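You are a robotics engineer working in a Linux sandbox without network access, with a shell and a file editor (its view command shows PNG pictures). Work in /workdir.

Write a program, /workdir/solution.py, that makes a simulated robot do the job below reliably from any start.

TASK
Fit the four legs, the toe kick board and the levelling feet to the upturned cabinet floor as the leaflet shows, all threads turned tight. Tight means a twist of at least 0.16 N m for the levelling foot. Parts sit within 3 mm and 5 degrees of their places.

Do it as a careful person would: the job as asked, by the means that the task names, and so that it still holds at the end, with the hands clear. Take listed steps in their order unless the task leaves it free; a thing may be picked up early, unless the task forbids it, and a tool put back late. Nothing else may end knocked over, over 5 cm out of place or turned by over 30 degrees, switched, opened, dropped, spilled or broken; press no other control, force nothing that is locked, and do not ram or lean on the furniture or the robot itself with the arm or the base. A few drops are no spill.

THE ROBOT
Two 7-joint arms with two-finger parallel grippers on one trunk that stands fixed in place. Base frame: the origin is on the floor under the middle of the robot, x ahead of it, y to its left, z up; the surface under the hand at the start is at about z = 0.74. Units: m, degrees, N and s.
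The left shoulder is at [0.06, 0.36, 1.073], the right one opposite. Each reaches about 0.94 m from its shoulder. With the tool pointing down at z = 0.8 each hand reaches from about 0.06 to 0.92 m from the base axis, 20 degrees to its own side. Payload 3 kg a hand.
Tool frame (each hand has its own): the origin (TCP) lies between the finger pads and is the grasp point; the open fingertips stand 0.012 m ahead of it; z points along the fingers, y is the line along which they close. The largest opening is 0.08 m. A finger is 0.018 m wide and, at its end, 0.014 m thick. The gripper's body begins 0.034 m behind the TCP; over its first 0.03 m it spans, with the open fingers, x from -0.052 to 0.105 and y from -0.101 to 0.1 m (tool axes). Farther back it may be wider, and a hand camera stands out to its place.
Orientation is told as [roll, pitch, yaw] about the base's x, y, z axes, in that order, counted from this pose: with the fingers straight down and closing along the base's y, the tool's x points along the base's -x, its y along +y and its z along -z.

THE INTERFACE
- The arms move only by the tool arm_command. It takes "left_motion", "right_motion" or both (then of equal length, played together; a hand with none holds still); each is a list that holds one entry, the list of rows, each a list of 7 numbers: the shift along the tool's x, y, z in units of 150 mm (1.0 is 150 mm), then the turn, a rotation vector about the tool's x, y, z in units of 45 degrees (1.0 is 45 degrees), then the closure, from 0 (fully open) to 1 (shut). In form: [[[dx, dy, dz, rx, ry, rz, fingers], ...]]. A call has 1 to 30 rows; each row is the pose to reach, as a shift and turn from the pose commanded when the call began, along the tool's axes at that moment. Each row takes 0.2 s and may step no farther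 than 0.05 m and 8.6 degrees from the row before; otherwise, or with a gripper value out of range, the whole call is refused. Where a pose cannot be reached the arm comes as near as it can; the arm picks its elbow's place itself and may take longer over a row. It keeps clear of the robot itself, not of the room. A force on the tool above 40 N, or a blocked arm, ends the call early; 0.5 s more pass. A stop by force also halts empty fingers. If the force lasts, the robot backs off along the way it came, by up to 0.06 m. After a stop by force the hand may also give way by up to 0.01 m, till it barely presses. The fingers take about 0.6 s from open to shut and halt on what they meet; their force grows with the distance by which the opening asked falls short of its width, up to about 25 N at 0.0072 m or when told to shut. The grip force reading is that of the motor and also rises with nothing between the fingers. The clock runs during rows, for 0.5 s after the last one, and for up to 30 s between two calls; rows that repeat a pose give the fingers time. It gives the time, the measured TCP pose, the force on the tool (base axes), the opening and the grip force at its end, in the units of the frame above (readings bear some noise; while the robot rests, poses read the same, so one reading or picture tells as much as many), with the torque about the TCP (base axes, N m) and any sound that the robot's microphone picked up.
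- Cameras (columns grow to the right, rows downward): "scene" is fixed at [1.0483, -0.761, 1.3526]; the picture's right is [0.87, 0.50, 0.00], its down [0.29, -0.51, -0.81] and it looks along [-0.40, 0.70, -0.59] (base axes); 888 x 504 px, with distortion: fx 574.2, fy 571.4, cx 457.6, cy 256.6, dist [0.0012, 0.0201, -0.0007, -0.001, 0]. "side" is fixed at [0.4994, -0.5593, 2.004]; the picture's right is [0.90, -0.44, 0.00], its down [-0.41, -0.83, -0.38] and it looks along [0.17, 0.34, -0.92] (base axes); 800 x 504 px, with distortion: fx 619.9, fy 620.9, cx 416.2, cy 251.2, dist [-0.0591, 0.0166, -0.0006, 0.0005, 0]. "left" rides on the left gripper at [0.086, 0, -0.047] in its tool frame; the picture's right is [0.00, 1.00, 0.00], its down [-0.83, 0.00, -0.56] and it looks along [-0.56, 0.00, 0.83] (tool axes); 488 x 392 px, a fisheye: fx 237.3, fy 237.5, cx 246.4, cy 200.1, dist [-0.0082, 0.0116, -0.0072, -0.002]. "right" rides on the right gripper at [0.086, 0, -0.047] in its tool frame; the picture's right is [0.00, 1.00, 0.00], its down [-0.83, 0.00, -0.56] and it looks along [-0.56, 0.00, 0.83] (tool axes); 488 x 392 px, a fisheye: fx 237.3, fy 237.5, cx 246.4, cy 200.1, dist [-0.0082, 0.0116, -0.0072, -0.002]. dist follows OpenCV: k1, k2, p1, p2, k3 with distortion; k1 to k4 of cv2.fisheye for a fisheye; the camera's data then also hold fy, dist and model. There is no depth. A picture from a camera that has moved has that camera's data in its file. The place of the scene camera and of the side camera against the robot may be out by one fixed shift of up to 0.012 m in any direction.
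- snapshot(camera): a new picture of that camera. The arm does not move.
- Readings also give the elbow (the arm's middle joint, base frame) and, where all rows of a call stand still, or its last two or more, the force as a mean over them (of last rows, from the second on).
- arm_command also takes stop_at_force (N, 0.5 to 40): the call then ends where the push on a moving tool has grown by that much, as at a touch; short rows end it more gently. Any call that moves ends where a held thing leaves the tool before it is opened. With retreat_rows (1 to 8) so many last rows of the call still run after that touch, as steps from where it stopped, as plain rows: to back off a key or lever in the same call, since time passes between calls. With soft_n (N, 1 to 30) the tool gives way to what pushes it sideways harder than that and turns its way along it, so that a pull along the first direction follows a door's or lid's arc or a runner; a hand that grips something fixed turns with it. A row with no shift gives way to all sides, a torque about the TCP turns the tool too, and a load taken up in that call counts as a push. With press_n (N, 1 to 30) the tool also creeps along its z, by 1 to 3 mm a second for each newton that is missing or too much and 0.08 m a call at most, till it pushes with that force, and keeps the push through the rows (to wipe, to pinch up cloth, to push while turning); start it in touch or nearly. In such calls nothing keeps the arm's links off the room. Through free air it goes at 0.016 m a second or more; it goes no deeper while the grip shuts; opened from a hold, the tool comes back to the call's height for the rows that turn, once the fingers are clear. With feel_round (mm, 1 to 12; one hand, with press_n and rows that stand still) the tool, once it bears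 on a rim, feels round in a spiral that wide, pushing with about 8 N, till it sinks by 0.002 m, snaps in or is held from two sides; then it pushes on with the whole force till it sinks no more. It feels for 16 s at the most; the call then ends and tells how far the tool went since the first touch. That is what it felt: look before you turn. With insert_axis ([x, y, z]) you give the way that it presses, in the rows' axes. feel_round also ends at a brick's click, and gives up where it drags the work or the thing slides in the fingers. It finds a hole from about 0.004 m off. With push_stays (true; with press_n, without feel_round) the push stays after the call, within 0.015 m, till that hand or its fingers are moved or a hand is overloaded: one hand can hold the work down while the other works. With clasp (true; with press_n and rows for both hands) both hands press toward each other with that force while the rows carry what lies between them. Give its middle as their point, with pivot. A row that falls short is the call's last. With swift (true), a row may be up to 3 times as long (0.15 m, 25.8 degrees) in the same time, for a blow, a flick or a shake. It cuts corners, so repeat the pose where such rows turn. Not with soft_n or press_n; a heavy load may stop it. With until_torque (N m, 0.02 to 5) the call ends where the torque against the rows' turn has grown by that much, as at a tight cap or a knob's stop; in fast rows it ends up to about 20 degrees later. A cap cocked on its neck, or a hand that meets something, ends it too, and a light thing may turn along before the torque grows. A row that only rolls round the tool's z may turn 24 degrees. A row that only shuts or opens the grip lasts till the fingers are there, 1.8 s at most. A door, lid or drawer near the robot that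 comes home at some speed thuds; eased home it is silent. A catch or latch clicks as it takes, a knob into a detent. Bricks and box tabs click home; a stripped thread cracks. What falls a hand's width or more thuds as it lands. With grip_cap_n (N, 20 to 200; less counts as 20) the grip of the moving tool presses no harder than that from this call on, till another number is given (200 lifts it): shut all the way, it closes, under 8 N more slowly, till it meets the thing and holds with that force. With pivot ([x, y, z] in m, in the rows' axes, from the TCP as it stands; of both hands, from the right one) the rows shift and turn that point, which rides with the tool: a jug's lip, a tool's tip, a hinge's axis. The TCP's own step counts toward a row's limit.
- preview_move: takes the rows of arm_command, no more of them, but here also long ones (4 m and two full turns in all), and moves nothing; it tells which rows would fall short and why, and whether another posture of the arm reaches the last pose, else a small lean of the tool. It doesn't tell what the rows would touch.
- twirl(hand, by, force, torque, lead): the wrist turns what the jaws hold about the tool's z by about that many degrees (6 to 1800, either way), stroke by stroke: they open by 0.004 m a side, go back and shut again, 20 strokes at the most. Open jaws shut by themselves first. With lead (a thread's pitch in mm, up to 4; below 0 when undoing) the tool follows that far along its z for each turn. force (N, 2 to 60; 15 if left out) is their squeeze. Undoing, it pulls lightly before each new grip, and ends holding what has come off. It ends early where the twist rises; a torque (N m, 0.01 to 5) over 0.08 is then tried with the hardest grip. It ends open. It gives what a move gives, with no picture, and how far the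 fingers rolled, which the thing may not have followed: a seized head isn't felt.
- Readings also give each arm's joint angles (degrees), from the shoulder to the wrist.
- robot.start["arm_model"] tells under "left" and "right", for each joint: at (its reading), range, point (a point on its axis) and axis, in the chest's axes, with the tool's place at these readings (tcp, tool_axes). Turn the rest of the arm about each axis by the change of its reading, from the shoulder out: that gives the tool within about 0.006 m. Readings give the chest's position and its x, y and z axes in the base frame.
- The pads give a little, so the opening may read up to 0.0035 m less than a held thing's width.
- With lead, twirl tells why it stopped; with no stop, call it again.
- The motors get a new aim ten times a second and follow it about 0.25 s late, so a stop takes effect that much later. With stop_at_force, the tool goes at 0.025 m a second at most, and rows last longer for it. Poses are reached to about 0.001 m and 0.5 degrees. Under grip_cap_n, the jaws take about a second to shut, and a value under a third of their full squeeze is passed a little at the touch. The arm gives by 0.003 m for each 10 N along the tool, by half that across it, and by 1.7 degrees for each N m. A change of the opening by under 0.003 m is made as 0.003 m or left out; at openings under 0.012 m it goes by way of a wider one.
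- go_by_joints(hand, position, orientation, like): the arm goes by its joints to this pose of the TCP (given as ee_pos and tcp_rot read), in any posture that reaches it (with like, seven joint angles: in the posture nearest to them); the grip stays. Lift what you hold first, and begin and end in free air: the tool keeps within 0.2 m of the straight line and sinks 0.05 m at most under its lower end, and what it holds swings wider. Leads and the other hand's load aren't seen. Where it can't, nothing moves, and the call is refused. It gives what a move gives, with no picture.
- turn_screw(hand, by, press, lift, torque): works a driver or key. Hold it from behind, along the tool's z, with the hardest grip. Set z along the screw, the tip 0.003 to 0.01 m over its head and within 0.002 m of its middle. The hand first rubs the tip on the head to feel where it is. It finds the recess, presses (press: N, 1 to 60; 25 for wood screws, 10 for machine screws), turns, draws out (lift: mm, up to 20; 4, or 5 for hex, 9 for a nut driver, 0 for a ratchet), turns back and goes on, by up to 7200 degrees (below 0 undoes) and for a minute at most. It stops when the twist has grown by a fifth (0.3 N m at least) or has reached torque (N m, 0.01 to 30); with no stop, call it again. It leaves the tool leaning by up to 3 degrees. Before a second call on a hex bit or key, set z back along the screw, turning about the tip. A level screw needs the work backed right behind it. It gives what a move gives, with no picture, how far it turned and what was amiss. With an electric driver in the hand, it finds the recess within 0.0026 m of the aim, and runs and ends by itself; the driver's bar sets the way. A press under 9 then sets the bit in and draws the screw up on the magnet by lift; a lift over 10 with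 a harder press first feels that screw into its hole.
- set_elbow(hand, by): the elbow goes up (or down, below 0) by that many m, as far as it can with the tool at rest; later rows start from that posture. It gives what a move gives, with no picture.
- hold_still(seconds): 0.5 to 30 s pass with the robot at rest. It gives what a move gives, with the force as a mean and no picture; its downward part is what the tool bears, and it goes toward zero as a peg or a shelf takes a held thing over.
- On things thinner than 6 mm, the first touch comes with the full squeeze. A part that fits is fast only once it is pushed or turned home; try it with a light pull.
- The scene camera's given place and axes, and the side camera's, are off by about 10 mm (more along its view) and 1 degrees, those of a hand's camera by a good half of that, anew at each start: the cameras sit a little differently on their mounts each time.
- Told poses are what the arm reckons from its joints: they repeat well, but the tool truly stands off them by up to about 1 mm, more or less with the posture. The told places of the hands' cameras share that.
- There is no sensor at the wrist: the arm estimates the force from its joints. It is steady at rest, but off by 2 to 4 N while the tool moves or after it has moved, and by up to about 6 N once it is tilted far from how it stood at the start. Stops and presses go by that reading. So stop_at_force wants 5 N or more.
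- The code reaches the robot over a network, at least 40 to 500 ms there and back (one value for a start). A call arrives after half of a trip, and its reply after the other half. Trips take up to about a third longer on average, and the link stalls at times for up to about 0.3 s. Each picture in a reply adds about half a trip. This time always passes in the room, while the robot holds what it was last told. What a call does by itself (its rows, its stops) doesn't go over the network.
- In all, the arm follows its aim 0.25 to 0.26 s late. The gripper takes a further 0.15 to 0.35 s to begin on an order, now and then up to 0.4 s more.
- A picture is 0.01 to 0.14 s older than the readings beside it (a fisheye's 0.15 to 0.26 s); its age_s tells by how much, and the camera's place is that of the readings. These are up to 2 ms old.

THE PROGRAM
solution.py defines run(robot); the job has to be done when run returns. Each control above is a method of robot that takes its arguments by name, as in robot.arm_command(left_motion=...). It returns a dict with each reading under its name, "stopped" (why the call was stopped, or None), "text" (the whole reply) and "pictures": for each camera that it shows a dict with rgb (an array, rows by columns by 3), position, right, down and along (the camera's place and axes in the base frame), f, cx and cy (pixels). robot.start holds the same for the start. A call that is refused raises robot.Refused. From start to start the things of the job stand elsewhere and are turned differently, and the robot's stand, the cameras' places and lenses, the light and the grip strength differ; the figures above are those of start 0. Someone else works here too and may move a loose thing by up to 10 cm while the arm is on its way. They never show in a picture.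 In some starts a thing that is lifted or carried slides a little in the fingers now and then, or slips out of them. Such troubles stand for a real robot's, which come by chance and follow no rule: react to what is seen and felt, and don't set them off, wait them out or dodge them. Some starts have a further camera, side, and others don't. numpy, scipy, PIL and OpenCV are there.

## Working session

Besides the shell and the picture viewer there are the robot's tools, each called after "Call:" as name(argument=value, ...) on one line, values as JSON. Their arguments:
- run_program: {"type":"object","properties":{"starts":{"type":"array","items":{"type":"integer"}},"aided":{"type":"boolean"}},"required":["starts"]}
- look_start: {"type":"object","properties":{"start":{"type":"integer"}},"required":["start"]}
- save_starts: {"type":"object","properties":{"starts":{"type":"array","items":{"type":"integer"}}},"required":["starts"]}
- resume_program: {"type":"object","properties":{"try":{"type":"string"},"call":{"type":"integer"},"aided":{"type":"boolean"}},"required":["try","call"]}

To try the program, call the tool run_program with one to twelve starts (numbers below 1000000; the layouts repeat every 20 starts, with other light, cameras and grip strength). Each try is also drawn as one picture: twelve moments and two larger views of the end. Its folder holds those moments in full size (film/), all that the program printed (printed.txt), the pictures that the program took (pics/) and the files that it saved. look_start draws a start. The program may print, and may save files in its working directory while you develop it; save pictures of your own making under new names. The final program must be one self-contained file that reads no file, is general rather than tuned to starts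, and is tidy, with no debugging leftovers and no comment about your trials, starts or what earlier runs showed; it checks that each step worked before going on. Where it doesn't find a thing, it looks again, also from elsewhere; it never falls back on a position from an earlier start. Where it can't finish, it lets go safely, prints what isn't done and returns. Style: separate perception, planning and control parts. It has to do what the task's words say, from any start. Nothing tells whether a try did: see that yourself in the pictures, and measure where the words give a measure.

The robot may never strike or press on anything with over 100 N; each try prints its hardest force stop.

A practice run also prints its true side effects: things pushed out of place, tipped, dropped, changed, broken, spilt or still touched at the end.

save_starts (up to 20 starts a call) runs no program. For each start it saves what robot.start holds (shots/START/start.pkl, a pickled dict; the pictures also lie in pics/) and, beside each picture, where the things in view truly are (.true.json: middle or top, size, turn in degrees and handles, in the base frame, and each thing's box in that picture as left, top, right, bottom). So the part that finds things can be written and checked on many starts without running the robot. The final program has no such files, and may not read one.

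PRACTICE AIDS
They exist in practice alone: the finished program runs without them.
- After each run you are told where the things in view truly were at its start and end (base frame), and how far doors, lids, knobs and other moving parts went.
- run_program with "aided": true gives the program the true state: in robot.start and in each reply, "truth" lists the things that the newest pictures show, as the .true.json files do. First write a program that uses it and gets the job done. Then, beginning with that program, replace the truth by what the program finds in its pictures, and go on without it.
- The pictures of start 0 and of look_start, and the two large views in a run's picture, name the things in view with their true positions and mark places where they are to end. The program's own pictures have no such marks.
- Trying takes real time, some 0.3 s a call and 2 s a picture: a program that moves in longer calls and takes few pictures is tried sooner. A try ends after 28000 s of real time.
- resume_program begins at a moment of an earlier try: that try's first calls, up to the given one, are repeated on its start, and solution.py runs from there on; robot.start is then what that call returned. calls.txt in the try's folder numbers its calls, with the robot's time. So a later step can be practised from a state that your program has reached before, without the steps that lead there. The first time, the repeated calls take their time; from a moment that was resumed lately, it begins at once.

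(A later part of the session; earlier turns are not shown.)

```bash
cd /workdir && cat src/p1_model.py
```

```text
"""Fits four legs, the toe kick board and four levelling feet to an upturned cabinet floor.

The file has five parts: the shapes of the things, perception (hand cameras), planning (grasps
and paths), control (the arms) and the job itself.  Units are metres, degrees and newtons; a
pose is a 4 x 4 matrix in the base frame.
"""
import itertools
from collections import Counter, deque, namedtuple

import cv2
import numpy as np
from scipy.ndimage import uniform_filter
from scipy.optimize import linear_sum_assignment
from scipy.spatial.transform import Rotation

# =============================================================================================
# Geometry and the shapes of the things
# =============================================================================================

X, Y, Z = np.eye(3)


def unit(v):
    return v / np.maximum(np.linalg.norm(v, axis=-1, keepdims=True), 1e-12)


def wrap(degrees, period=360.0):
    return (degrees + period / 2) % period - period / 2


def angle_between(a, b):
    return np.degrees(np.arccos(np.clip(np.sum(unit(a) * unit(b), axis=-1), -1, 1)))


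def turn(axis, degrees):
    """The pose that turns about an axis through the origin."""
    pose = np.eye(4)
    pose[:3, :3] = Rotation.from_rotvec(np.radians(degrees) * unit(np.asarray(axis, float))).as_matrix()
    return pose


def shift(*vector):
    pose = np.eye(4)
    pose[:3, 3] = np.ravel(vector)
    return pose


def upright(position, yaw=0.0):
    return shift(position) @ turn(Z, yaw)


def raised(pose, metres):
    return shift(0, 0, metres) @ pose


def yaw_of(pose):
    return np.degrees(np.arctan2(pose[1, 0] - pose[0, 1], pose[0, 0] + pose[1, 1]))


def tilt_of(pose):
    return angle_between(pose[:3, 2], Z)


def transform(pose, points):
    return np.asarray(points) @ pose[:3, :3].T + pose[:3, 3]


def invert(pose):
    inverse = np.eye(4)
    inverse[:3, :3] = pose[:3, :3].T
    inverse[:3, 3] = -pose[:3, :3].T @ pose[:3, 3]
    return inverse


def distance(a, b):
    return np.linalg.norm(a[:3, 3] - b[:3, 3])


def rotation_between(a, b):
    """The turn from pose a to pose b, as a rotation vector in degrees along a's axes."""
    return Rotation.from_matrix(a[:3, :3].T @ b[:3, :3]).as_rotvec(degrees=True)


# A solid is a box or an upright cylinder in its thing's frame.
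Solid = namedtuple("Solid", "round centre half colour")


def box(colour, x, y, z):
    low, high = np.sort([x, y, z], axis=1).T
    return Solid(False, (low + high) / 2, (high - low) / 2, colour)


def cylinder(colour, radius, z, at=(0.0, 0.0)):
    return Solid(True, np.array([*at, np.mean(z)]), np.array([radius, radius, (z[1] - z[0]) / 2]), colour)


def span(middle, width):
    return middle - width / 2, middle + width / 2


TABLE_Z = 0.74
FLOOR_THICKNESS, SOCKET_HEIGHT, SOCKET_WIDTH = 0.018, 0.022, 0.036
SOCKETS = [(0.105, 0.075), (-0.105, 0.075), (0.105, -0.075), (-0.105, -0.075)]
LEG_RADIUS, LEG_HEIGHT, SPIGOT_LENGTH = 0.0169, 0.073, 0.017
FOOT_RADIUS, FOOT_THICKNESS, STUD_RADIUS, STUD_LENGTH = 0.025, 0.013, 0.0103, 0.024
THREAD_LENGTH, THREAD_PITCH = 0.012, 0.004
BOARD_THICKNESS, BOARD_HEIGHT = 0.012, 0.092
RING_OFFSET, RING_RADIUS, RING_Z = 0.040, 0.0214, (-0.006, 0.010)
RACK_HEIGHT, HOLDER_HEIGHT, HOLDER_SEAT = 0.030, 0.032, 0.008
RACK_HOLES = list(itertools.product((-0.105, -0.035, 0.035, 0.105), (-0.035, 0.035)))
SKIN = 0.0002

# Origins: the floor's and the rack's at the middle of the top face, a leg's at its shoulder,
# a foot's under its disc, the board's in the middle of its plate, the holder's on the table.
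# An opening is a dark skin on the face that it is in.
SHAPES = {
    "floor": [box("wood", span(0, 0.3034), span(0, 0.259), (-FLOOR_THICKNESS, 0))] + [
        solid for x, y in SOCKETS for solid in (
            cylinder("black", 0.034, (0, 0.0033), (x, y)),
            box("black", span(x, SOCKET_WIDTH), span(y, SOCKET_WIDTH), (0, 0.0205)),
            box("hollow", span(x, 0.0227), span(y, 0.0227), span(0.0205, SKIN)))],
    "rack": [box("oak", span(0, 0.28), span(0, 0.14), (-RACK_HEIGHT, 0))] + [
        cylinder("hole", 0.012, span(0, SKIN), at) for at in RACK_HOLES],
    "holder": [box("oak", span(x, 0.04), (0.007 * side, 0.0395 * side), (0, HOLDER_HEIGHT))
               for x in (-0.06, 0.06) for side in (-1, 1)],
    "leg": [cylinder("black", LEG_RADIUS, (0, LEG_HEIGHT)),
            box("black", span(0, 0.0208), span(0, 0.0208), (-SPIGOT_LENGTH, 0)),
            cylinder("hollow", 0.0109, span(LEG_HEIGHT, SKIN))],
    "foot": [cylinder("grey", FOOT_RADIUS, (0.0013, FOOT_THICKNESS)),
             cylinder("grey", STUD_RADIUS, (-0.0215, 0.0013))],
    "board": [box("wood", span(0, 0.3037), span(0, 0.0117), span(0, 0.0914))] + [
        solid for x in (-0.105, 0.105) for solid in (
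            cylinder("black", RING_RADIUS, RING_Z, (x, -RING_OFFSET)),
            box("black", span(x, 0.017), (-0.021, -0.006), RING_Z),
            box("black", span(x, 0.039), (-0.009, -0.006), span(np.mean(RING_Z), 0.029)))],
}
# Swung out about its upper edge, the board gets its lower edge past the flanges of the sockets.
BOARD_VEER = shift(0, 0, BOARD_HEIGHT / 2) @ turn(X, 1.5) @ shift(0, 0, -BOARD_HEIGHT / 2)
STANDING_HEIGHT = {"floor": TABLE_Z + FLOOR_THICKNESS, "rack": TABLE_Z + RACK_HEIGHT, "holder": TABLE_Z}

FULL_OPENING, FINGERTIP = 0.08, 0.012
TOOL_DOWN = turn(Y, 180)


def finger_solids(opening):
    """The fingers in the tool frame."""
    return [solid for side in (-1, 1) for solid in (
        box("gripper", span(0, 0.018), (side * opening / 2, side * (opening / 2 + 0.014)), (-0.012, FINGERTIP)),
        box("gripper", span(0, 0.022), (side * (opening / 2 + 0.002), side * (opening / 2 + 0.026)),
            (-0.036, -0.008)))]


HAND_SOLIDS = [box("gripper", span(0, 0.04), span(0, 0.204), (-0.06, -0.034)),
               box("gripper", span(0, 0.064), span(0, 0.204), (-0.11, -0.055)),
               box("gripper", (0.03, 0.105), span(0, 0.05), (-0.09, -0.034)),
               cylinder("gripper", 0.052, (-0.26, -0.06))]


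class Thing:
    """A rigid thing, the pose that it is believed to have and the place that it sits in.

    A thing that is lost keeps the pose that it had last, if any.
    """

    def __init__(self, kind, pose=None, solids=None, place=None):
        self.kind, self.pose, self.solids, self.place = kind, pose, solids or SHAPES[kind], place
        self.lost = pose is None

    def at(self, pose, place=None):
        return Thing(self.kind, pose, self.solids, place)

    def lose(self):
        self.lost, self.place = True, None

    @property
    def root(self):
        """The thing on the table that this one sits on, directly or not; else itself."""
        return self.place.base.root if self.place and self.place.base else self


class Place:
    """A seat for a part on some thing (None: the table).

    The part fits it at each of the yaws, and sinks by the depth from the first touch to the seat.
    The veer is a small change of its pose on the last of that way.
    """

    def __init__(self, base, offset, yaws=(0,), depth=0.0, veer=np.eye(4)):
        self.base, self.offset, self.yaws, self.depth, self.veer = base, offset, yaws, depth, veer

    def pose(self, yaw=0.0):
        return (self.base.pose if self.base else np.eye(4)) @ self.offset @ turn(Z, yaw)


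def signed_distance(solid, points):
    """The distance from points, given in its thing's frame, to a solid; below 0 inside."""
    local = points - solid.centre
    if solid.round:
        gap = np.stack([np.hypot(local[..., 0], local[..., 1]) - solid.half[0],
                        np.abs(local[..., 2]) - solid.half[2]], axis=-1)
    else:
        gap = np.abs(local) - solid.half
    return np.linalg.norm(np.maximum(gap, 0), axis=-1) + np.minimum(gap.max(axis=-1), 0)


def surface_points(solids, spacing):
    """Points spread over the surfaces of some solids."""
    points = []
    for solid in solids:
        steps = [np.linspace(-1, 1, max(2, int(np.ceil(2 * h / spacing)) + 1)) for h in solid.half]
        grid = np.array(list(itertools.product(*steps)))
        grid = grid[np.abs(grid).max(axis=1) == 1]
        if solid.round:
            grid[:, :2] = unit(grid[:, :2]) * np.abs(grid[:, :2]).max(axis=1, keepdims=True)
        points.append(solid.centre + grid * solid.half)
    return np.vstack(points)


SURFACES = {kind: surface_points([solid for solid in solids if solid.half.min() > SKIN], 0.008)
            for kind, solids in SHAPES.items()}


def gap_to(things, points):
    """The distance from the nearest of some points to the table or to one of the things."""
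    return min([points[:, 2].min() - TABLE_Z] + [signed_distance(solid, transform(invert(thing.pose), points)).min()
                                                 for thing in things for solid in thing.solids])
```

```bash
cd /workdir && sed -n 1,420p src/p2_perception.py
```

```text
# =============================================================================================
# Perception
# =============================================================================================

# Colours against the table top's, as logarithms: brightness, red over blue, green over both.
# Each has its usual value and the range of its brightness from shade to gloss.
Colour = namedtuple("Colour", "usual darkest brightest")
COLOURS = {
    "table": Colour((0.0, 0.0, 0.0), -0.7, 0.3),
    "wood": Colour((0.35, 0.22, -0.09), -0.3, 0.95),
    "oak": Colour((0.3, 0.47, -0.065), -0.5, 0.6),
    "grey": Colour((0.0, -0.01, -0.10), -0.4, 0.35),
    "black": Colour((-0.75, 0.02, -0.10), -2.0, -0.2),
    "hollow": Colour((-1.3, 0.02, -0.10), -3.0, -0.6),
    "hole": Colour((-0.9, 0.4, -0.07), -2.5, -0.4),
    "gripper": Colour((0.7, 0.0, -0.10), 0.5, 1.2),
}
COLOUR_NAMES = list(COLOURS)
USUAL_COLOURS = np.array([colour.usual for colour in COLOURS.values()])
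COLOUR_AXES = np.array([[1 / 3, 1 / 3, 1 / 3], [1, 0, -1], [-0.5, 1, -0.5]])
COLOUR_WEIGHTS = np.array([1.0, 1.6, 3.5])
USUAL_LEVELS = np.exp(USUAL_COLOURS @ np.linalg.inv(COLOUR_AXES).T)
BRIGHTNESS_RANGES = np.array([colour[1:] for colour in COLOURS.values()])
TABLE, BLACK, GRIPPER = map(COLOUR_NAMES.index, ("table", "black", "gripper"))


def told_pose(picture):
    pose = shift(picture["position"])
    pose[:3, :3] = Rotation.from_matrix(
        np.column_stack([picture["right"], picture["down"], picture["along"]])).as_matrix()
    return pose


class HandCamera:
    """A fisheye camera on a gripper.  Its pose is how it is found to sit against its told mount."""

    def __init__(self, picture, tool):
        self.focal = np.array([picture["f"], picture["fy"]])
        self.centre = np.array([picture["cx"], picture["cy"]])
        self.distortion = np.asarray(picture["dist"], float)
        self.mount, self.pose = invert(tool) @ told_pose(picture), np.eye(4)
        rows, columns = picture["rgb"].shape[:2]
        self.pixel_rays = self._rays(np.dstack(np.meshgrid(np.arange(columns), np.arange(rows))))
        rim = cv2.blur(picture["rgb"].max(axis=2), (5, 5)) <= 6
        rim &= angle_between(self.pixel_rays, Z) > 45
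        self.field = cv2.erode(np.uint8(~rim), np.ones((13, 13), np.uint8), borderValue=0) > 0

    def _bend(self, angle):
        return angle * np.polyval([*self.distortion[::-1], 1], angle ** 2)

    def _rays(self, pixels):
        flat = (pixels - self.centre) / self.focal
        angles = np.linspace(0, 1.35, 200)
        angle = np.interp(np.linalg.norm(flat, axis=-1), self._bend(angles), angles)[..., None]
        return np.concatenate([unit(flat) * np.sin(angle), np.cos(angle)], axis=-1)

    def project(self, points):
        angle = np.arctan2(np.linalg.norm(points[..., :2], axis=-1), points[..., 2])
        bent = self._bend(np.minimum(angle, 1.35))[..., None]
        return unit(points[..., :2]) * bent * self.focal + self.centre


class View:
    """One picture of a hand camera, its colours set against the table top's."""

    def __init__(self, camera, picture, opening):
        self.camera, self.opening = camera, opening
        self.told_tool = told_pose(picture) @ invert(camera.mount)
        self.gripper = Thing("gripper", self.told_tool, finger_solids(opening) + HAND_SOLIDS[:2])
        rgb = picture["rgb"].astype(np.float32) + 4
        smooth = np.log(cv2.GaussianBlur(rgb, (0, 0), 1.2))
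        table = self._table_colour(smooth)
        self.tones = np.float32((smooth - table) @ COLOUR_AXES.T)
        greenness = np.clip(-self.tones[..., 2] / USUAL_COLOURS[BLACK, 2] + 1, 0, 1)
        self.layers = np.float32(np.dstack([cv2.GaussianBlur(rgb, (0, 0), 0.6) / np.exp(table), greenness]))

    def _table_colour(self, log_rgb):
        """The table top is the greenest of the large surfaces under the camera."""
        downward = self.camera.pixel_rays @ self.pose[2, :3] < -0.45
        pixels = log_rgb[self.camera.field & downward]
        green = pixels @ COLOUR_AXES[2]
        return np.median(pixels[green > np.percentile(green, 95) - 0.04], axis=0)

    @property
    def pose(self):
        return self.gripper.pose @ self.camera.mount @ self.camera.pose

    def project(self, points):
        return self.camera.project(transform(invert(self.pose), points))

    def sample(self, image, pixels):
        """An image's values at these pixels; 0 outside the camera's field."""
        rows, columns = image.shape[:2]
        u = np.clip(np.rint(pixels[..., 0]).astype(int), 0, columns - 1)
        v = np.clip(np.rint(pixels[..., 1]).astype(int), 0, rows - 1)
        return image[v, u] * self.camera.field[v, u]

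    def likeness(self, name):
        """For each pixel, from 0 to 1, how well it has this colour."""
        usual, darkest, brightest = COLOURS[name]
        light = self.tones[..., 0]
        off = np.maximum(np.maximum(darkest - light, light - brightest), 0) / 0.12
        grain = 1 + np.maximum(-light - 0.4, 0)
        hue, table_hue = (np.sum(((self.tones[..., 1:] - centre) / (0.09, 0.04)) ** 2, axis=-1) / grain ** 2
                          for centre in (usual[1:], 0))
        return np.exp(-0.5 * (off ** 2 + hue + 2 * np.maximum(hue - table_hue, 0)))

    def expected(self, things):
        """For each pixel, the colour and the depth that it would have if the things were as believed."""
        rays = self.camera.pixel_rays[::2, ::2]
        colours, _, depth = cast(things + [self.gripper], self.pose[:3, 3],
                                 rays.reshape(-1, 3) @ self.pose[:3, :3].T)
        size = self.tones.shape[1::-1]
        return [cv2.resize(np.float32(image).reshape(rays.shape[:2]), size, interpolation=cv2.INTER_NEAREST)
                for image in (colours, depth)]


# ---- What a camera would see

def entry_depths(solid, origin, rays):
    """How far along each ray a solid is entered (all in its thing's frame); inf for a miss."""
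    start = origin - solid.centre
    rays = np.where(np.abs(rays) < 1e-9, 1e-9, rays)
    a, b = (-solid.half - start) / rays, (solid.half - start) / rays
    near, far = np.minimum(a, b).max(axis=1), np.maximum(a, b).min(axis=1)
    if solid.round:
        square = np.sum(rays[:, :2] ** 2, axis=1)
        middle = -(rays[:, :2] @ start[:2]) / square
        chord = middle ** 2 - (start[:2] @ start[:2] - solid.half[0] ** 2) / square
        root = np.sqrt(np.maximum(chord, 0))
        near = np.maximum(near, middle - root)
        far = np.where(chord > 0, np.minimum(far, middle + root), -np.inf)
    return np.where((near < far) & (near > 0), near, np.inf)


def cast(things, origin, rays):
    """The colour that each ray meets first, the index of the thing (-1: the table) and its depth."""
    depth = np.full(len(rays), 10.0)
    colours, owners = np.full(len(rays), TABLE), np.full(len(rays), -1)
    for index, thing in enumerate(things):
        start, local = transform(invert(thing.pose), origin), rays @ thing.pose[:3, :3]
        for solid in thing.solids:
            offset = solid.centre - start
            near = np.flatnonzero(offset @ offset - (local @ offset) ** 2 <= solid.half @ solid.half)
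            if len(near):
                entry = entry_depths(solid, start, local[near])
                first = entry < depth[near]
                depth[near[first]] = entry[first]
                colours[near[first]], owners[near[first]] = COLOUR_NAMES.index(solid.colour), index
    return colours, owners, depth


def outline(solid, eye, spacing):
    """Points of a solid's outline as seen from an eye, with tangents and outward directions."""
    eye = eye - solid.centre
    pieces = []

    def line(middle, axis, outward):
        count = max(2, int(2 * solid.half[axis] / spacing))
        along = np.eye(3)[axis]
        steps = ((np.arange(count) + 0.5) / count * 2 - 1) * solid.half[axis]
        pieces.append((middle + np.outer(steps, along), np.tile(along, (count, 1)), np.tile(outward, (count, 1))))

    if solid.round:
        radius = solid.half[0]
        angles = np.linspace(0, 2 * np.pi, max(12, int(2 * np.pi * radius / spacing)), endpoint=False)
        normals = np.column_stack([np.cos(angles), np.sin(angles), 0 * angles])
        for end in (-1, 1):
            rim = normals[(normals @ eye > radius) != (end * eye[2] > solid.half[2])]
            pieces.append((rim * radius + end * solid.half[2] * Z, rim[:, [1, 0, 2]] * (-1, 1, 0), rim + end * Z))
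        reach = np.hypot(eye[0], eye[1])
        if reach > radius and solid.half[2] > 0.001:
            for side in (-1, 1):
                angle = np.arctan2(eye[1], eye[0]) + side * np.arccos(radius / reach)
                normal = np.array([np.cos(angle), np.sin(angle), 0])
                line(normal * radius, 2, normal)
    else:
        for axis, one, other in itertools.product(range(3), (-1, 1), (-1, 1)):
            i, j = (axis + 1) % 3, (axis + 2) % 3
            if solid.half[axis] > 0.001 and (one * eye[i] > solid.half[i]) != (other * eye[j] > solid.half[j]):
                outward = np.eye(3)[i] * one + np.eye(3)[j] * other
                line(outward * solid.half, axis, outward)
    if not pieces:
        return np.zeros((3, 0, 3))
    points, tangents, outwards = (np.vstack(part) for part in zip(*pieces))
    return np.array([points + solid.centre, tangents, outwards])


Edges = namedtuple("Edges", "points pixels normals inside outside")
FAINT = 0.5
PAD_BORDER = (0.0088, 0.0093, -0.0052)


def visible_edges(view, thing, scene):
    """The points of a thing's outline that should show in a view as a step in colour."""
    eye = view.pose[:3, 3]
    local_eye = transform(invert(thing.pose), eye)
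    outlines = [outline(solid, local_eye, 0.018 * np.linalg.norm(local_eye - solid.centre))
                for solid in thing.solids]
    own = np.concatenate([np.full(part.shape[1], COLOUR_NAMES.index(solid.colour))
                          for solid, part in zip(thing.solids, outlines)])
    points, tangents, outwards = np.concatenate(outlines, axis=1) @ thing.pose[:3, :3].T
    points = points + thing.pose[:3, 3]
    rays = unit(points - eye)
    across = unit(np.cross(rays, tangents))
    across *= np.sign(np.sum(across * outwards, axis=1, keepdims=True))
    things = [thing] + [other for other in scene if other is not thing] + [view.gripper]
    probes = [rays + step * across for step in (-0.005, 0.006, 0.016)]
    colours, owners, _ = cast(things, eye, unit(np.vstack(probes)))
    inside, outside, beyond = colours.reshape(3, -1)
    keep = ((owners[:len(points)] == 0) & (inside == own) & (outside != inside) & (outside == beyond)
            & (outside != GRIPPER) & view.sample(view.camera.field, view.project(points)))
    return edges_in_view(view, points[keep], tangents[keep], across[keep], inside[keep], outside[keep])


def pad_edges(view):
    """The borders between the dark pads and the light fingers: marks that ride with the tool."""
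    parts = []
    for side, step in itertools.product((-1, 1), np.linspace(-0.0055, 0.0055, 12)):
        border = side * (view.opening / 2 + PAD_BORDER[1])
        parts += [((PAD_BORDER[0], border, step), Z, side * Y), ((step, border, PAD_BORDER[2]), X, side * Y)]
    points, tangents, across = np.array(parts).transpose(1, 0, 2) @ view.gripper.pose[:3, :3].T
    return edges_in_view(view, points + view.gripper.pose[:3, 3], tangents, across,
                         np.full(len(parts), BLACK), np.full(len(parts), GRIPPER))


def edges_in_view(view, points, tangents, across, inside, outside):
    pixels = view.project(points)
    normals = unit(view.project(points + 1e-4 * tangents) - pixels)[:, ::-1] * (1, -1)
    normals *= np.sign(np.sum(normals * (view.project(points + 1e-4 * across) - pixels), axis=1, keepdims=True))
    return Edges(points, pixels, normals, inside, outside)


def measure_edges(view, edges, window):
    """How many pixels outward of each expected edge the real one lies, and whether it shows."""
    steps = np.arange(-window - 2, window + 2.1, 0.5)
    pixels = edges.pixels[:, None] + steps[:, None] * edges.normals[:, None]
    along = edges.normals[:, None, ::-1] * (1, -1)
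    layers = np.mean([cv2.remap(view.layers, np.float32(pixels + aside * along), None, cv2.INTER_LINEAR,
                                borderMode=cv2.BORDER_REPLICATE) for aside in (-1.3, 0, 1.3)], axis=0)
    levels, greenness = layers[..., :3], layers[..., 3]

    def as_lit(colours, samples):
        light = np.clip(np.log(samples).mean(axis=(1, 2)), *BRIGHTNESS_RANGES[colours].T)
        return USUAL_LEVELS[colours] * np.exp(light - USUAL_COLOURS[colours, 0])[:, None], light

    # Where the table is expected, something unknown may show instead.
    metric = COLOUR_AXES * COLOUR_WEIGHTS[:, None]
    (inside, light), (outside, _) = as_lit(edges.inside, levels[:, :3]), as_lit(edges.outside, levels[:, -3:])
    seen, backdrop = levels[:, -3:].mean(axis=1), edges.outside == TABLE
    distinct = backdrop & (np.linalg.norm(np.log(seen / inside) @ metric.T, axis=1) > 0.3)
    outside[distinct] = seen[distinct]
    middle = (inside + outside) / 2
    step = (outside - inside) / middle @ metric.T
    contrast = np.maximum(np.linalg.norm(step, axis=1, keepdims=True), 0.1)
    profile = np.einsum("nsc,nc->ns", levels / middle[:, None] @ metric.T, step / contrast)

    # A colourless thing that is about as light as the table shows by its lack of green alone.
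    faint = (backdrop & (USUAL_COLOURS[edges.inside, 1] < 0.1) & (greenness[:, -3:].mean(axis=1) > 0.6)
             & (np.log(seen).mean(axis=1) - light < FAINT))
    profile[faint], contrast[faint] = 0.6 * greenness[faint], 0.6

    slope, steps = profile[:, 5:] - profile[:, :-5], steps[2:-3] + 0.25
    peaks = (slope[:, 1:-1] >= slope[:, :-2]) & (slope[:, 1:-1] > slope[:, 2:])
    merit = np.minimum(slope[:, 1:-1], 0.8 * contrast) * np.exp(-0.4 * (steps[1:-1] / window) ** 2) * peaks
    best, rows = merit.argmax(axis=1) + 1, np.arange(len(slope))
    before, peak, after = (slope[rows, best + k] for k in (-1, 0, 1))
    offset = steps[best] + 0.25 * (after - before) / np.maximum(2 * peak - before - after, 1e-6)
    return offset, peaks[rows, best - 1] & (peak > np.minimum(0.2, 0.36 * contrast[:, 0]))


# ---- Fitting poses to outlines

# How many pixels from an expected edge the real one is looked for, round by round.
WINDOWS, WIDE_WINDOWS, CLOSE_WINDOWS = (9, 5, 3, 2, 2), (14, 14, 10, 6, 4, 3, 2, 2), (9, 5, 3, 3)


def slide(direction, metres):
    """A freedom of a pose, as a twist as large as it is likely to be: a shift ..."""
    return np.concatenate([np.asarray(direction) * metres, np.zeros(3)])


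def swing(axis, point, degrees):
    """... or a turn about an axis through a point."""
    spin = np.asarray(axis) * np.radians(degrees)
    return np.concatenate([np.cross(point, spin), spin])


def freedoms(pose, metres, degrees):
    """Shifts along and turns about a pose's own axes, each as large as given."""
    axes = pose[:3, :3].T
    return ([slide(axis, size) for axis, size in zip(axes, metres) if size]
            + [swing(axis, pose[:3, 3], size) for axis, size in zip(axes, degrees) if size])


def standing(kind, pose):
    """The pose of a thing that stands flat on the table under another pose."""
    return upright([*pose[:2, 3], STANDING_HEIGHT[kind]], yaw_of(pose))


def leeway(thing):
    """How a thing that nobody holds may differ from its believed pose."""
    if thing.kind in STANDING_HEIGHT:
        return freedoms(thing.pose, (0.005, 0.005, 0.0005), (0.1, 0.1, 2))
    if thing.place and thing.place.base:
        return freedoms(thing.pose, (0.002, 0.002, 0.001), (1.5, 1.5, 1))
    return freedoms(upright(thing.pose[:3, 3]), (0.003, 0.003, 0.0005), (0.7, 0.7, 4))


def play_in_fingers(tool):
    """How a held thing may differ from its believed pose."""
    return freedoms(tool, (0.002, 0.0007, 0.003), (0.3, 2.5, 0.3))


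def moved(pose, twists, amounts):
    """A pose after so much of each twist."""
    twist = amounts @ np.asarray(twists)
    position = pose[:3, 3]
    result = turn(twist[3:], np.degrees(np.linalg.norm(twist[3:]))) @ pose
    result[:3, 3] = position + twist[:3] + np.cross(twist[3:], position)
    return result


def edge_motion(view, edges, twists):
    """By how many pixels each edge moves outward for each twist."""
    twists = np.asarray(twists)
    velocity = twists[None, :, :3] + np.cross(twists[None, :, 3:], edges.points[:, None])
    motion = view.project(edges.points[:, None] + 0.01 * velocity) - edges.pixels[:, None]
    return np.einsum("nkc,nc->nk", motion, edges.normals) / 0.01


def fit(views, scene, thing, twists, windows, camera=None):
    """Moves a thing by its twists till its outline lies on the edges in the views.

    If a camera is given, the way it sits on its hand is fitted too, and with it how far the tool
    truly stood off its told poses.  Returns the share of the expected edges that were found in place.
    """
    def mount_twists(pose):
        return freedoms(pose, [0.005] * 3, [0.5] * 3)

    free = {thing: twists}
    if camera:
        camera.pose, free[camera] = np.eye(4), mount_twists(np.eye(4))
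        for view in views:
            view.gripper.pose, free[view.gripper] = view.told_tool, freedoms(view.told_tool, [0.0005] * 3, [0.02] * 3)
    ends = np.cumsum([0] + [len(twists) for twists in free.values()])
    slots = {mover: slice(*ends[k:k + 2]) for k, mover in enumerate(free)}
    priors, amounts = {mover: mover.pose for mover in free}, np.zeros(ends[-1])
    for window in windows:
        slopes, offsets, hits = [np.zeros((0, len(amounts)))], [np.zeros(0)], []
        for view, on_tool in itertools.product(views, (False, True) if camera and window <= 10 else (False,)):
            edges = pad_edges(view) if on_tool else visible_edges(view, thing, scene)
            if not len(edges.points):
                continue
            offset, shown = measure_edges(view, edges, window)
            slope = np.zeros((len(offset), len(amounts)))
            if camera:
                slope[:, slots[camera]] = -edge_motion(view, edges, mount_twists(view.pose))
            if not on_tool:
                slope[:, slots[thing]] = edge_motion(view, edges, twists)
                hits.extend(shown & (np.abs(offset) < 0.65 * window))
                if camera:
                    slope[:, slots[view.gripper]] = -edge_motion(view, edges, free[view.gripper])
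            slopes.append(slope[shown])
            offsets.append(offset[shown])
        slope, offset, change = np.vstack(slopes), np.concatenate(offsets), np.zeros(len(amounts))
        for scale in np.geomspace(window, 0.3 * window, 5):
            weights = 1 / (1 + ((offset - slope @ change) / scale) ** 2) ** 2 / (0.5 * window) ** 2
            change = np.linalg.solve(slope.T * weights @ slope + np.eye(len(amounts)),
                                     slope.T * weights @ offset - amounts)
        amounts += change
        for mover in free:
            mover.pose = moved(priors[mover], free[mover], amounts[slots[mover]])
    return sum(hits) / (len(hits) + 3)


# ---- Searching for a thing

SEARCH_CORNER, SEARCH_SIZE, CELL = np.array([0.45, -0.85, TABLE_Z]), np.array([0.5, 1.4]), 0.005


def table_points(step):
    """A grid of points in the plane of the table top."""
    cells = np.indices(np.rint(SEARCH_SIZE / step).astype(int)).transpose(1, 2, 0)
    return SEARCH_CORNER + np.dstack([step * (cells + 0.5), np.zeros(cells.shape[:2])])


def lies_in(area, points):
    """Whether each of some points stands over an area of the table."""
    cells = np.clip((points - SEARCH_CORNER)[..., :2] / CELL + 1, 0, np.array(area.shape) + 1).astype(int)
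    return np.pad(area, 1)[cells[..., 0], cells[..., 1]] > 0


class Evidence:
    """What a view says for (1) and against (-1) something of some colour that is not yet known.

    It says nothing (0) where a known thing or the room beyond the table may account for the colour.
    """

    def __init__(self, view, known, name, area=None):
        self.view, self.image = view, np.minimum(4 * view.likeness(name) - 1, 1)
        colours, self.depth = view.expected(known)
        if area is not None:
            eye, rays = view.pose[:3, 3], view.camera.pixel_rays @ view.pose[:3, :3].T
            over_table = lies_in(area, eye + rays * (TABLE_Z - eye[2]) / np.minimum(rays[..., 2:], -1e-6))
            doubtful = (colours == COLOUR_NAMES.index(name)) | ((colours == TABLE) & ~over_table)
            self.image[(cv2.dilate(np.uint8(doubtful), np.ones((5, 5))) > 0) & (self.image > 0)] = 0

    def at(self, points):
        pixels = self.view.project(points)
        seen = np.linalg.norm(points - self.view.pose[:3, 3], axis=-1) < self.view.sample(self.depth, pixels)
        return seen * self.view.sample(self.image, pixels)


def likely_poses(thing, views, known, area, count):
    """Poses in which a thing's body covers most of what has its colour and little else, the best first."""
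    random, body = np.random.default_rng(len(views)), thing.solids[0]
    tumbles = thing.kind not in STANDING_HEIGHT
```

```bash
cd /workdir && sed -n 420,675p src/p2_perception.py
```

```text
    tumbles = thing.kind not in STANDING_HEIGHT
    evidence = [Evidence(view, known, body.colour, area) for view in views]
    cores = [solid._replace(half=solid.half - 0.0015) for solid in thing.solids if solid.colour == body.colour]
    probes = random.permutation(surface_points(cores, 0.004))[:70]

    def merit(turns, positions):
        points, total = probes @ turns.as_matrix().transpose(0, 2, 1) + positions[:, None], 0
        for shown in evidence:
            facing = np.abs(turns.inv().apply(unit(shown.view.pose[:3, 3] - positions)))
            if body.round:
                facing[:, :2] = np.hypot(facing[:, :1], facing[:, 1:2]) / 2
            values = shown.at(points)
            total = total + facing @ (1 / body.half) * (values + np.minimum(values, 0)).mean(axis=1)
        lowest = points[..., 2].min(axis=1) - TABLE_Z
        return total * body.half.min() - 50 * (np.maximum(-lowest, 0) + np.maximum(lowest - 0.035, 0) / 10)

    space = (table_points(CELL)[area][:, None] + np.outer(np.arange(0.008, 0.13, 0.008), Z)).reshape(-1, 3)
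    odds = np.maximum(sum(values + np.minimum(values, 0) for values in (shown.at(space) for shown in evidence)), 0)
    odds, seeds = odds ** 2 + 1e-9, 12000
    turns = Rotation.from_euler("xz", random.uniform(0, 360, (seeds, 2)) * (tumbles, 1), degrees=True)
    positions = random.choice(space, seeds, p=odds / odds.sum()) - turns.apply(random.choice(probes, seeds))
    if not tumbles:
        positions[:, 2] = STANDING_HEIGHT[thing.kind]
    lever = np.sqrt(np.sum(probes ** 2, axis=1, keepdims=True) - probes ** 2).max(axis=0)
    chains, tries = 60, 16
    best = np.argsort(-merit(turns, positions))[:chains]
    for size in np.geomspace(0.025, 0.002, 20):
        noise = random.normal(0, size / 2, (chains, tries, 6)) * (1, 1, tumbles, tumbles, tumbles, 1)
        noise[:, 0] = 0
        noise, parents = noise.reshape(-1, 6), np.repeat(best, tries)
        turns = turns[parents] * Rotation.from_rotvec(noise[:, 3:] / lever * 1.5)
        positions = positions[parents] + noise[:, :3]
        merits = merit(turns, positions)
        best = merits.reshape(chains, tries).argmax(axis=1) + tries * np.arange(chains)
    poses = []
    for index in best[np.argsort(-merits[best])]:
        pose = shift(positions[index])
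        pose[:3, :3] = turns[int(index)].as_matrix()
        if all(np.abs(signed_distance(body, transform(invert(other) @ pose, probes))).max() > 0.01 + lever.max() / 10
               for other in poses):
            poses.append(pose)
    return poses[:count]


def could_rest(thing, others):
    """Whether a thing touches something that could bear it, and its body lies in no other's."""
    bodies = [Thing(other.kind, other.pose, other.solids[:1]) for other in others]
    return (gap_to(others, transform(thing.pose, SURFACES[thing.kind])) < HOLDER_SEAT + 0.004
            and gap_to(bodies, transform(thing.pose, surface_points(thing.solids[:1], 0.008))) > -0.005)


def best_fit(thing, poses, views, known, camera=None):
    """Fits a thing from each of some poses and leaves it at the best.  Returns how well that shows."""
    def attempt(pose):
        thing.pose = pose
        twists = leeway(thing) if thing.kind in STANDING_HEIGHT else freedoms(pose, [0.005] * 3, [6] * 3)
        return fit(views, known, thing, twists, WIDE_WINDOWS, camera) * could_rest(thing, known)
    return attempt(poses[0] if len(poses) == 1 else max(poses, key=attempt))


def turned_over(thing, pose):
    """The other poses in which a thing's body takes up the same space."""
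    body = thing.solids[0]
    axes = {"leg": [Y], "foot": [Y], "board": [X, Y, Z], "rack": [Z]}.get(thing.kind, [])
    return [pose @ shift(body.centre) @ turn(axis, 180) @ shift(-body.centre) for axis in axes]


# ---- What is believed about the things on the table

SEEN, FOUND, CLEARLY_SEEN = 0.5, 0.62, 0.8
SPIN_DOUBT = 6  # degrees by which one picture may be wrong about the turn of a spigot
QUARTER_TURNS, ANY_TURN = range(0, 360, 90), range(0, 360, 30)


class Scene:
    """The things on the table, kept up to date from the views."""

    def __init__(self):
        self.floor, self.rack, self.holder, self.board = map(Thing, ("floor", "rack", "holder", "board"))
        self.legs = [Thing("leg") for _ in SOCKETS]
        self.feet = [Thing("foot") for _ in SOCKETS]
        self.things = [self.floor, self.rack, self.holder, self.board] + self.legs + self.feet
        self.stages = {"leg": self.legs, "board": [self.board], "foot": self.feet}
        self.stands = {
            "leg": [Place(self.rack, shift(x, y, 0), QUARTER_TURNS, SPIGOT_LENGTH) for x, y in RACK_HOLES if y > 0],
            "foot": [Place(self.rack, shift(x, y, 0), ANY_TURN, STUD_LENGTH) for x, y in RACK_HOLES if y < 0],
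            "board": [Place(self.holder, shift(0, 0, HOLDER_SEAT + BOARD_HEIGHT / 2), (0, 180),
                            HOLDER_HEIGHT - HOLDER_SEAT)]}
        self.goals = {
            "leg": [Place(self.floor, shift(x, y, SOCKET_HEIGHT), QUARTER_TURNS, SPIGOT_LENGTH) for x, y in SOCKETS],
            "foot": [Place(leg, shift(0, 0, LEG_HEIGHT + THREAD_LENGTH), ANY_TURN, STUD_LENGTH - THREAD_LENGTH)
                     for leg in self.legs],
            "board": [Place(self.floor, shift(0, SOCKETS[0][1] + RING_OFFSET, BOARD_HEIGHT / 2), (0,),
                            SOCKET_HEIGHT + LEG_HEIGHT - BOARD_HEIGHT / 2 - RING_Z[0], BOARD_VEER)]}
        self.views = deque(maxlen=16)
        self.area = np.zeros(table_points(CELL).shape[:2], np.uint8)

    @property
    def lost(self):
        return [thing for thing in self.things if thing.lost]

    def known(self, *but):
        return [thing for thing in self.things if not thing.lost and thing not in but]

    def free(self, places):
        """Those of the places that are empty and can be used."""
        return [place for place in places if all(thing.place is not place for thing in self.things)
                and not place.base.lost and (place.base.kind != "leg" or place.base.root is self.floor)]

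    def free_places(self, kind):
        return self.free(self.goals.get(kind, []) + self.stands.get(kind, []))

    def loose(self, kind):
        """The parts of a kind that are not in the work."""
        return [part for part in self.stages[kind] if part.place not in self.goals[kind]]

    def open_goals(self, kind):
        """The free places in the work for a kind of part, once the parts that come before it are in."""
        earlier = itertools.takewhile(lambda other: other != kind, self.stages)
        return [] if any(map(self.loose, earlier)) else self.free(self.goals[kind])

    def removable(self):
        """The parts in the work that no other part keeps there."""
        fitted = [part for kind, parts in self.stages.items() for part in parts if part.place in self.goals[kind]]
        ringed = [leg for leg in self.legs if self.board in fitted and leg.place in self.goals["leg"][:2]]
        kept = ringed + [self.board] * any(map(self.riders, ringed))
        return [part for part in fitted if part not in kept and not self.riders(part)]

    def riders(self, base):
        """All that sits on a thing, and on that."""
        direct = [thing for thing in self.known() if thing.place and thing.place.base is base]
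        return direct + [rider for thing in direct for rider in self.riders(thing)]

    def move(self, thing, pose):
        """Notes a new pose for a thing; what sits on it goes along."""
        for rider in self.riders(thing):
            rider.pose = pose @ invert(thing.pose) @ rider.pose
        thing.pose, thing.lost = pose, False

    def true_seat(self, part):
        """The pose that a part has in its place in the finished work, but for its turn about its axis."""
        if part.kind == "foot":
            return raised(self.true_seat(part.place.base), LEG_HEIGHT)
        return part.place.pose()

    def misfit(self, part):
        """How far a part sits off its place, as a share of what is allowed."""
        off = part.pose[:3, 3] - self.true_seat(part)[:3, 3]
        return max(np.hypot(off[0], off[1]) / 0.003, off[2] / 0.0025, tilt_of(part.pose) / 5)

    def refit(self, views, thing, least=SEEN):
        """Corrects the pose of a thing that is about as believed.  Returns whether it showed."""
        trial = thing.at(standing(thing.kind, thing.pose) if thing.kind in STANDING_HEIGHT else thing.pose, thing.place)
        shown = fit(views, self.known(thing), trial, leeway(trial), WINDOWS) >= least
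        if shown:
            self.move(thing, trial.pose)
        return shown

    def refit_held(self, view, part):
        """Finds how a part lies in the fingers, where it may have slid.  Returns whether it showed."""
        tool, known = view.gripper.pose, self.known(part)

        def attempt(pose, freedom=1.0, windows=CLOSE_WINDOWS):
            trial = part.at(pose)
            twists = play_in_fingers(tool)
            if part.kind == "leg":
                twists.append(swing(pose[:3, 2], pose[:3, 3], 4))
            return fit([view], known, trial, freedom * np.array(twists), windows), trial.pose

        unmoved = attempt(part.pose, 0.05, CLOSE_WINDOWS[-2:])
        results = [(unmoved[0] + 0.15, unmoved[1]), attempt(part.pose)]
        if max(quality for quality, _ in results) < CLEARLY_SEEN:
            results += [attempt(shift(0, 0, -slid) @ tool @ turn(Y, tipped) @ invert(tool) @ part.pose)
                        for slid in np.arange(0, 0.04, 0.004) for tipped in (0, -10, 10)]
        quality, pose = max(results, key=lambda result: result[0])
        if quality >= SEEN:
            part.pose = pose
        return quality >= SEEN

    def refit_way_up(self, view, board):
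        """Finds which way up the held board is: its rings sit a little off its middle."""
        trials = [board.at(board.pose @ turn(Y, over)) for over in (0, 180)]
        kept, turned = (fit([view], self.known(board), trial, play_in_fingers(view.gripper.pose), CLOSE_WINDOWS + (2, 2))
                        for trial in trials)
        if turned > kept + 0.04:
            board.pose = trials[1].pose

    def refit_spigot(self, views, leg):
        """Finds which way the square spigot of a leg is turned."""
        known = self.known(leg) + [Thing("leg", leg.pose, leg.solids[:1])]

        def attempt(spin):
            trial = Thing("leg", leg.pose @ turn(Z, spin), leg.solids[1:2])
            twists = [swing(leg.pose[:3, 2], leg.pose[:3, 3], 8)] + freedoms(leg.pose, [0.0003] * 3, [0] * 3)
            return fit(views, known, trial, twists, WINDOWS[1:]), rotation_between(leg.pose, trial.pose)[2]

        quality, spin = max(map(attempt, range(-45, 45, 10)))
        if quality >= SEEN:
            leg.pose = leg.pose @ turn(Z, spin if abs(spin) > SPIN_DOUBT else spin / 3)

    def search(self, views, thing, guesses=(), camera=None):
        """Searches the whole table for a thing.  Returns whether it was found."""
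        known, trial = self.known(thing, *self.riders(thing)), thing.at(None)
        poses = likely_poses(thing, views, known, self.table_area(), 4)
        poses += [other for pose in poses for other in turned_over(thing, pose)]
        if thing is self.rack:
            trial.solids = thing.solids + [
                solid._replace(centre=solid.centre + place.offset[:3, 3])
                for kind in ("leg", "foot") for place in self.stands[kind] for solid in SHAPES[kind][:1]]
        if best_fit(trial, poses + list(guesses), views, known, camera) < FOUND:
            return False
        if thing is self.floor:
            facing = -90 if thing.pose is None else yaw_of(thing.pose)
            if abs(wrap(yaw_of(trial.pose) - facing)) > 90:
                trial.pose = trial.pose @ turn(Z, 180)
        self.move(thing, trial.pose)
        if thing.kind == "leg":
            self.refit_spigot(views, thing)
        return True

    def take_stock(self, views, parts):
        """Notes which of the parts stand in their stands."""
        for part, place in zip(parts, self.stands[parts[0].kind]):
            part.pose, part.place, part.lost = place.pose(), place, False
        for part in parts:
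            if not self.refit(views, part):
                part.lose()

    def note_place(self, part):
        """Notes which place a part sits in, if any."""
        for place in self.free_places(part.kind):
            for yaw in place.yaws:
                seat = place.pose(yaw)
                askew = (np.linalg.norm(rotation_between(seat, part.pose)) if part.kind == "board"
                         else angle_between(seat[:3, 2], part.pose[:3, 2]))
                off = transform(invert(seat), part.pose[:3, 3])
                sunk = THREAD_LENGTH if place.base.kind == "leg" else 0
                if np.hypot(off[0], off[1]) < 0.004 and -sunk - 0.004 < off[2] < 0.004 and askew < 6:
                    part.pose, part.place = raised(seat, np.clip(off[2], -sunk, 0)), place
                    return

    def is_bare(self, points):
        """Whether the bare table top shows at each of some points."""
        values = np.array([Evidence(view, self.known(), "table").at(points) for view in self.views])
        return (values + np.minimum(values, 0)).sum(axis=0) > 0.9

    def is_over_table(self, points):
        """Whether points lie well inside the edges of the table top, as far as it has been seen."""
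        return lies_in(cv2.erode(self.area, np.ones((11, 11)), borderValue=0), points).all()

    def table_area(self):
        """Which cells of the grid belong to the table top, as far as it has been seen."""
        bare = cv2.erode(np.uint8(self.is_bare(table_points(CELL))), np.ones((5, 5)))
        if bare.any():
            self.area = cv2.fillConvexPoly(self.area, cv2.convexHull(cv2.findNonZero(bare | self.area)), 1)
        return cv2.dilate(self.area, np.ones((3, 3))) > 0
```

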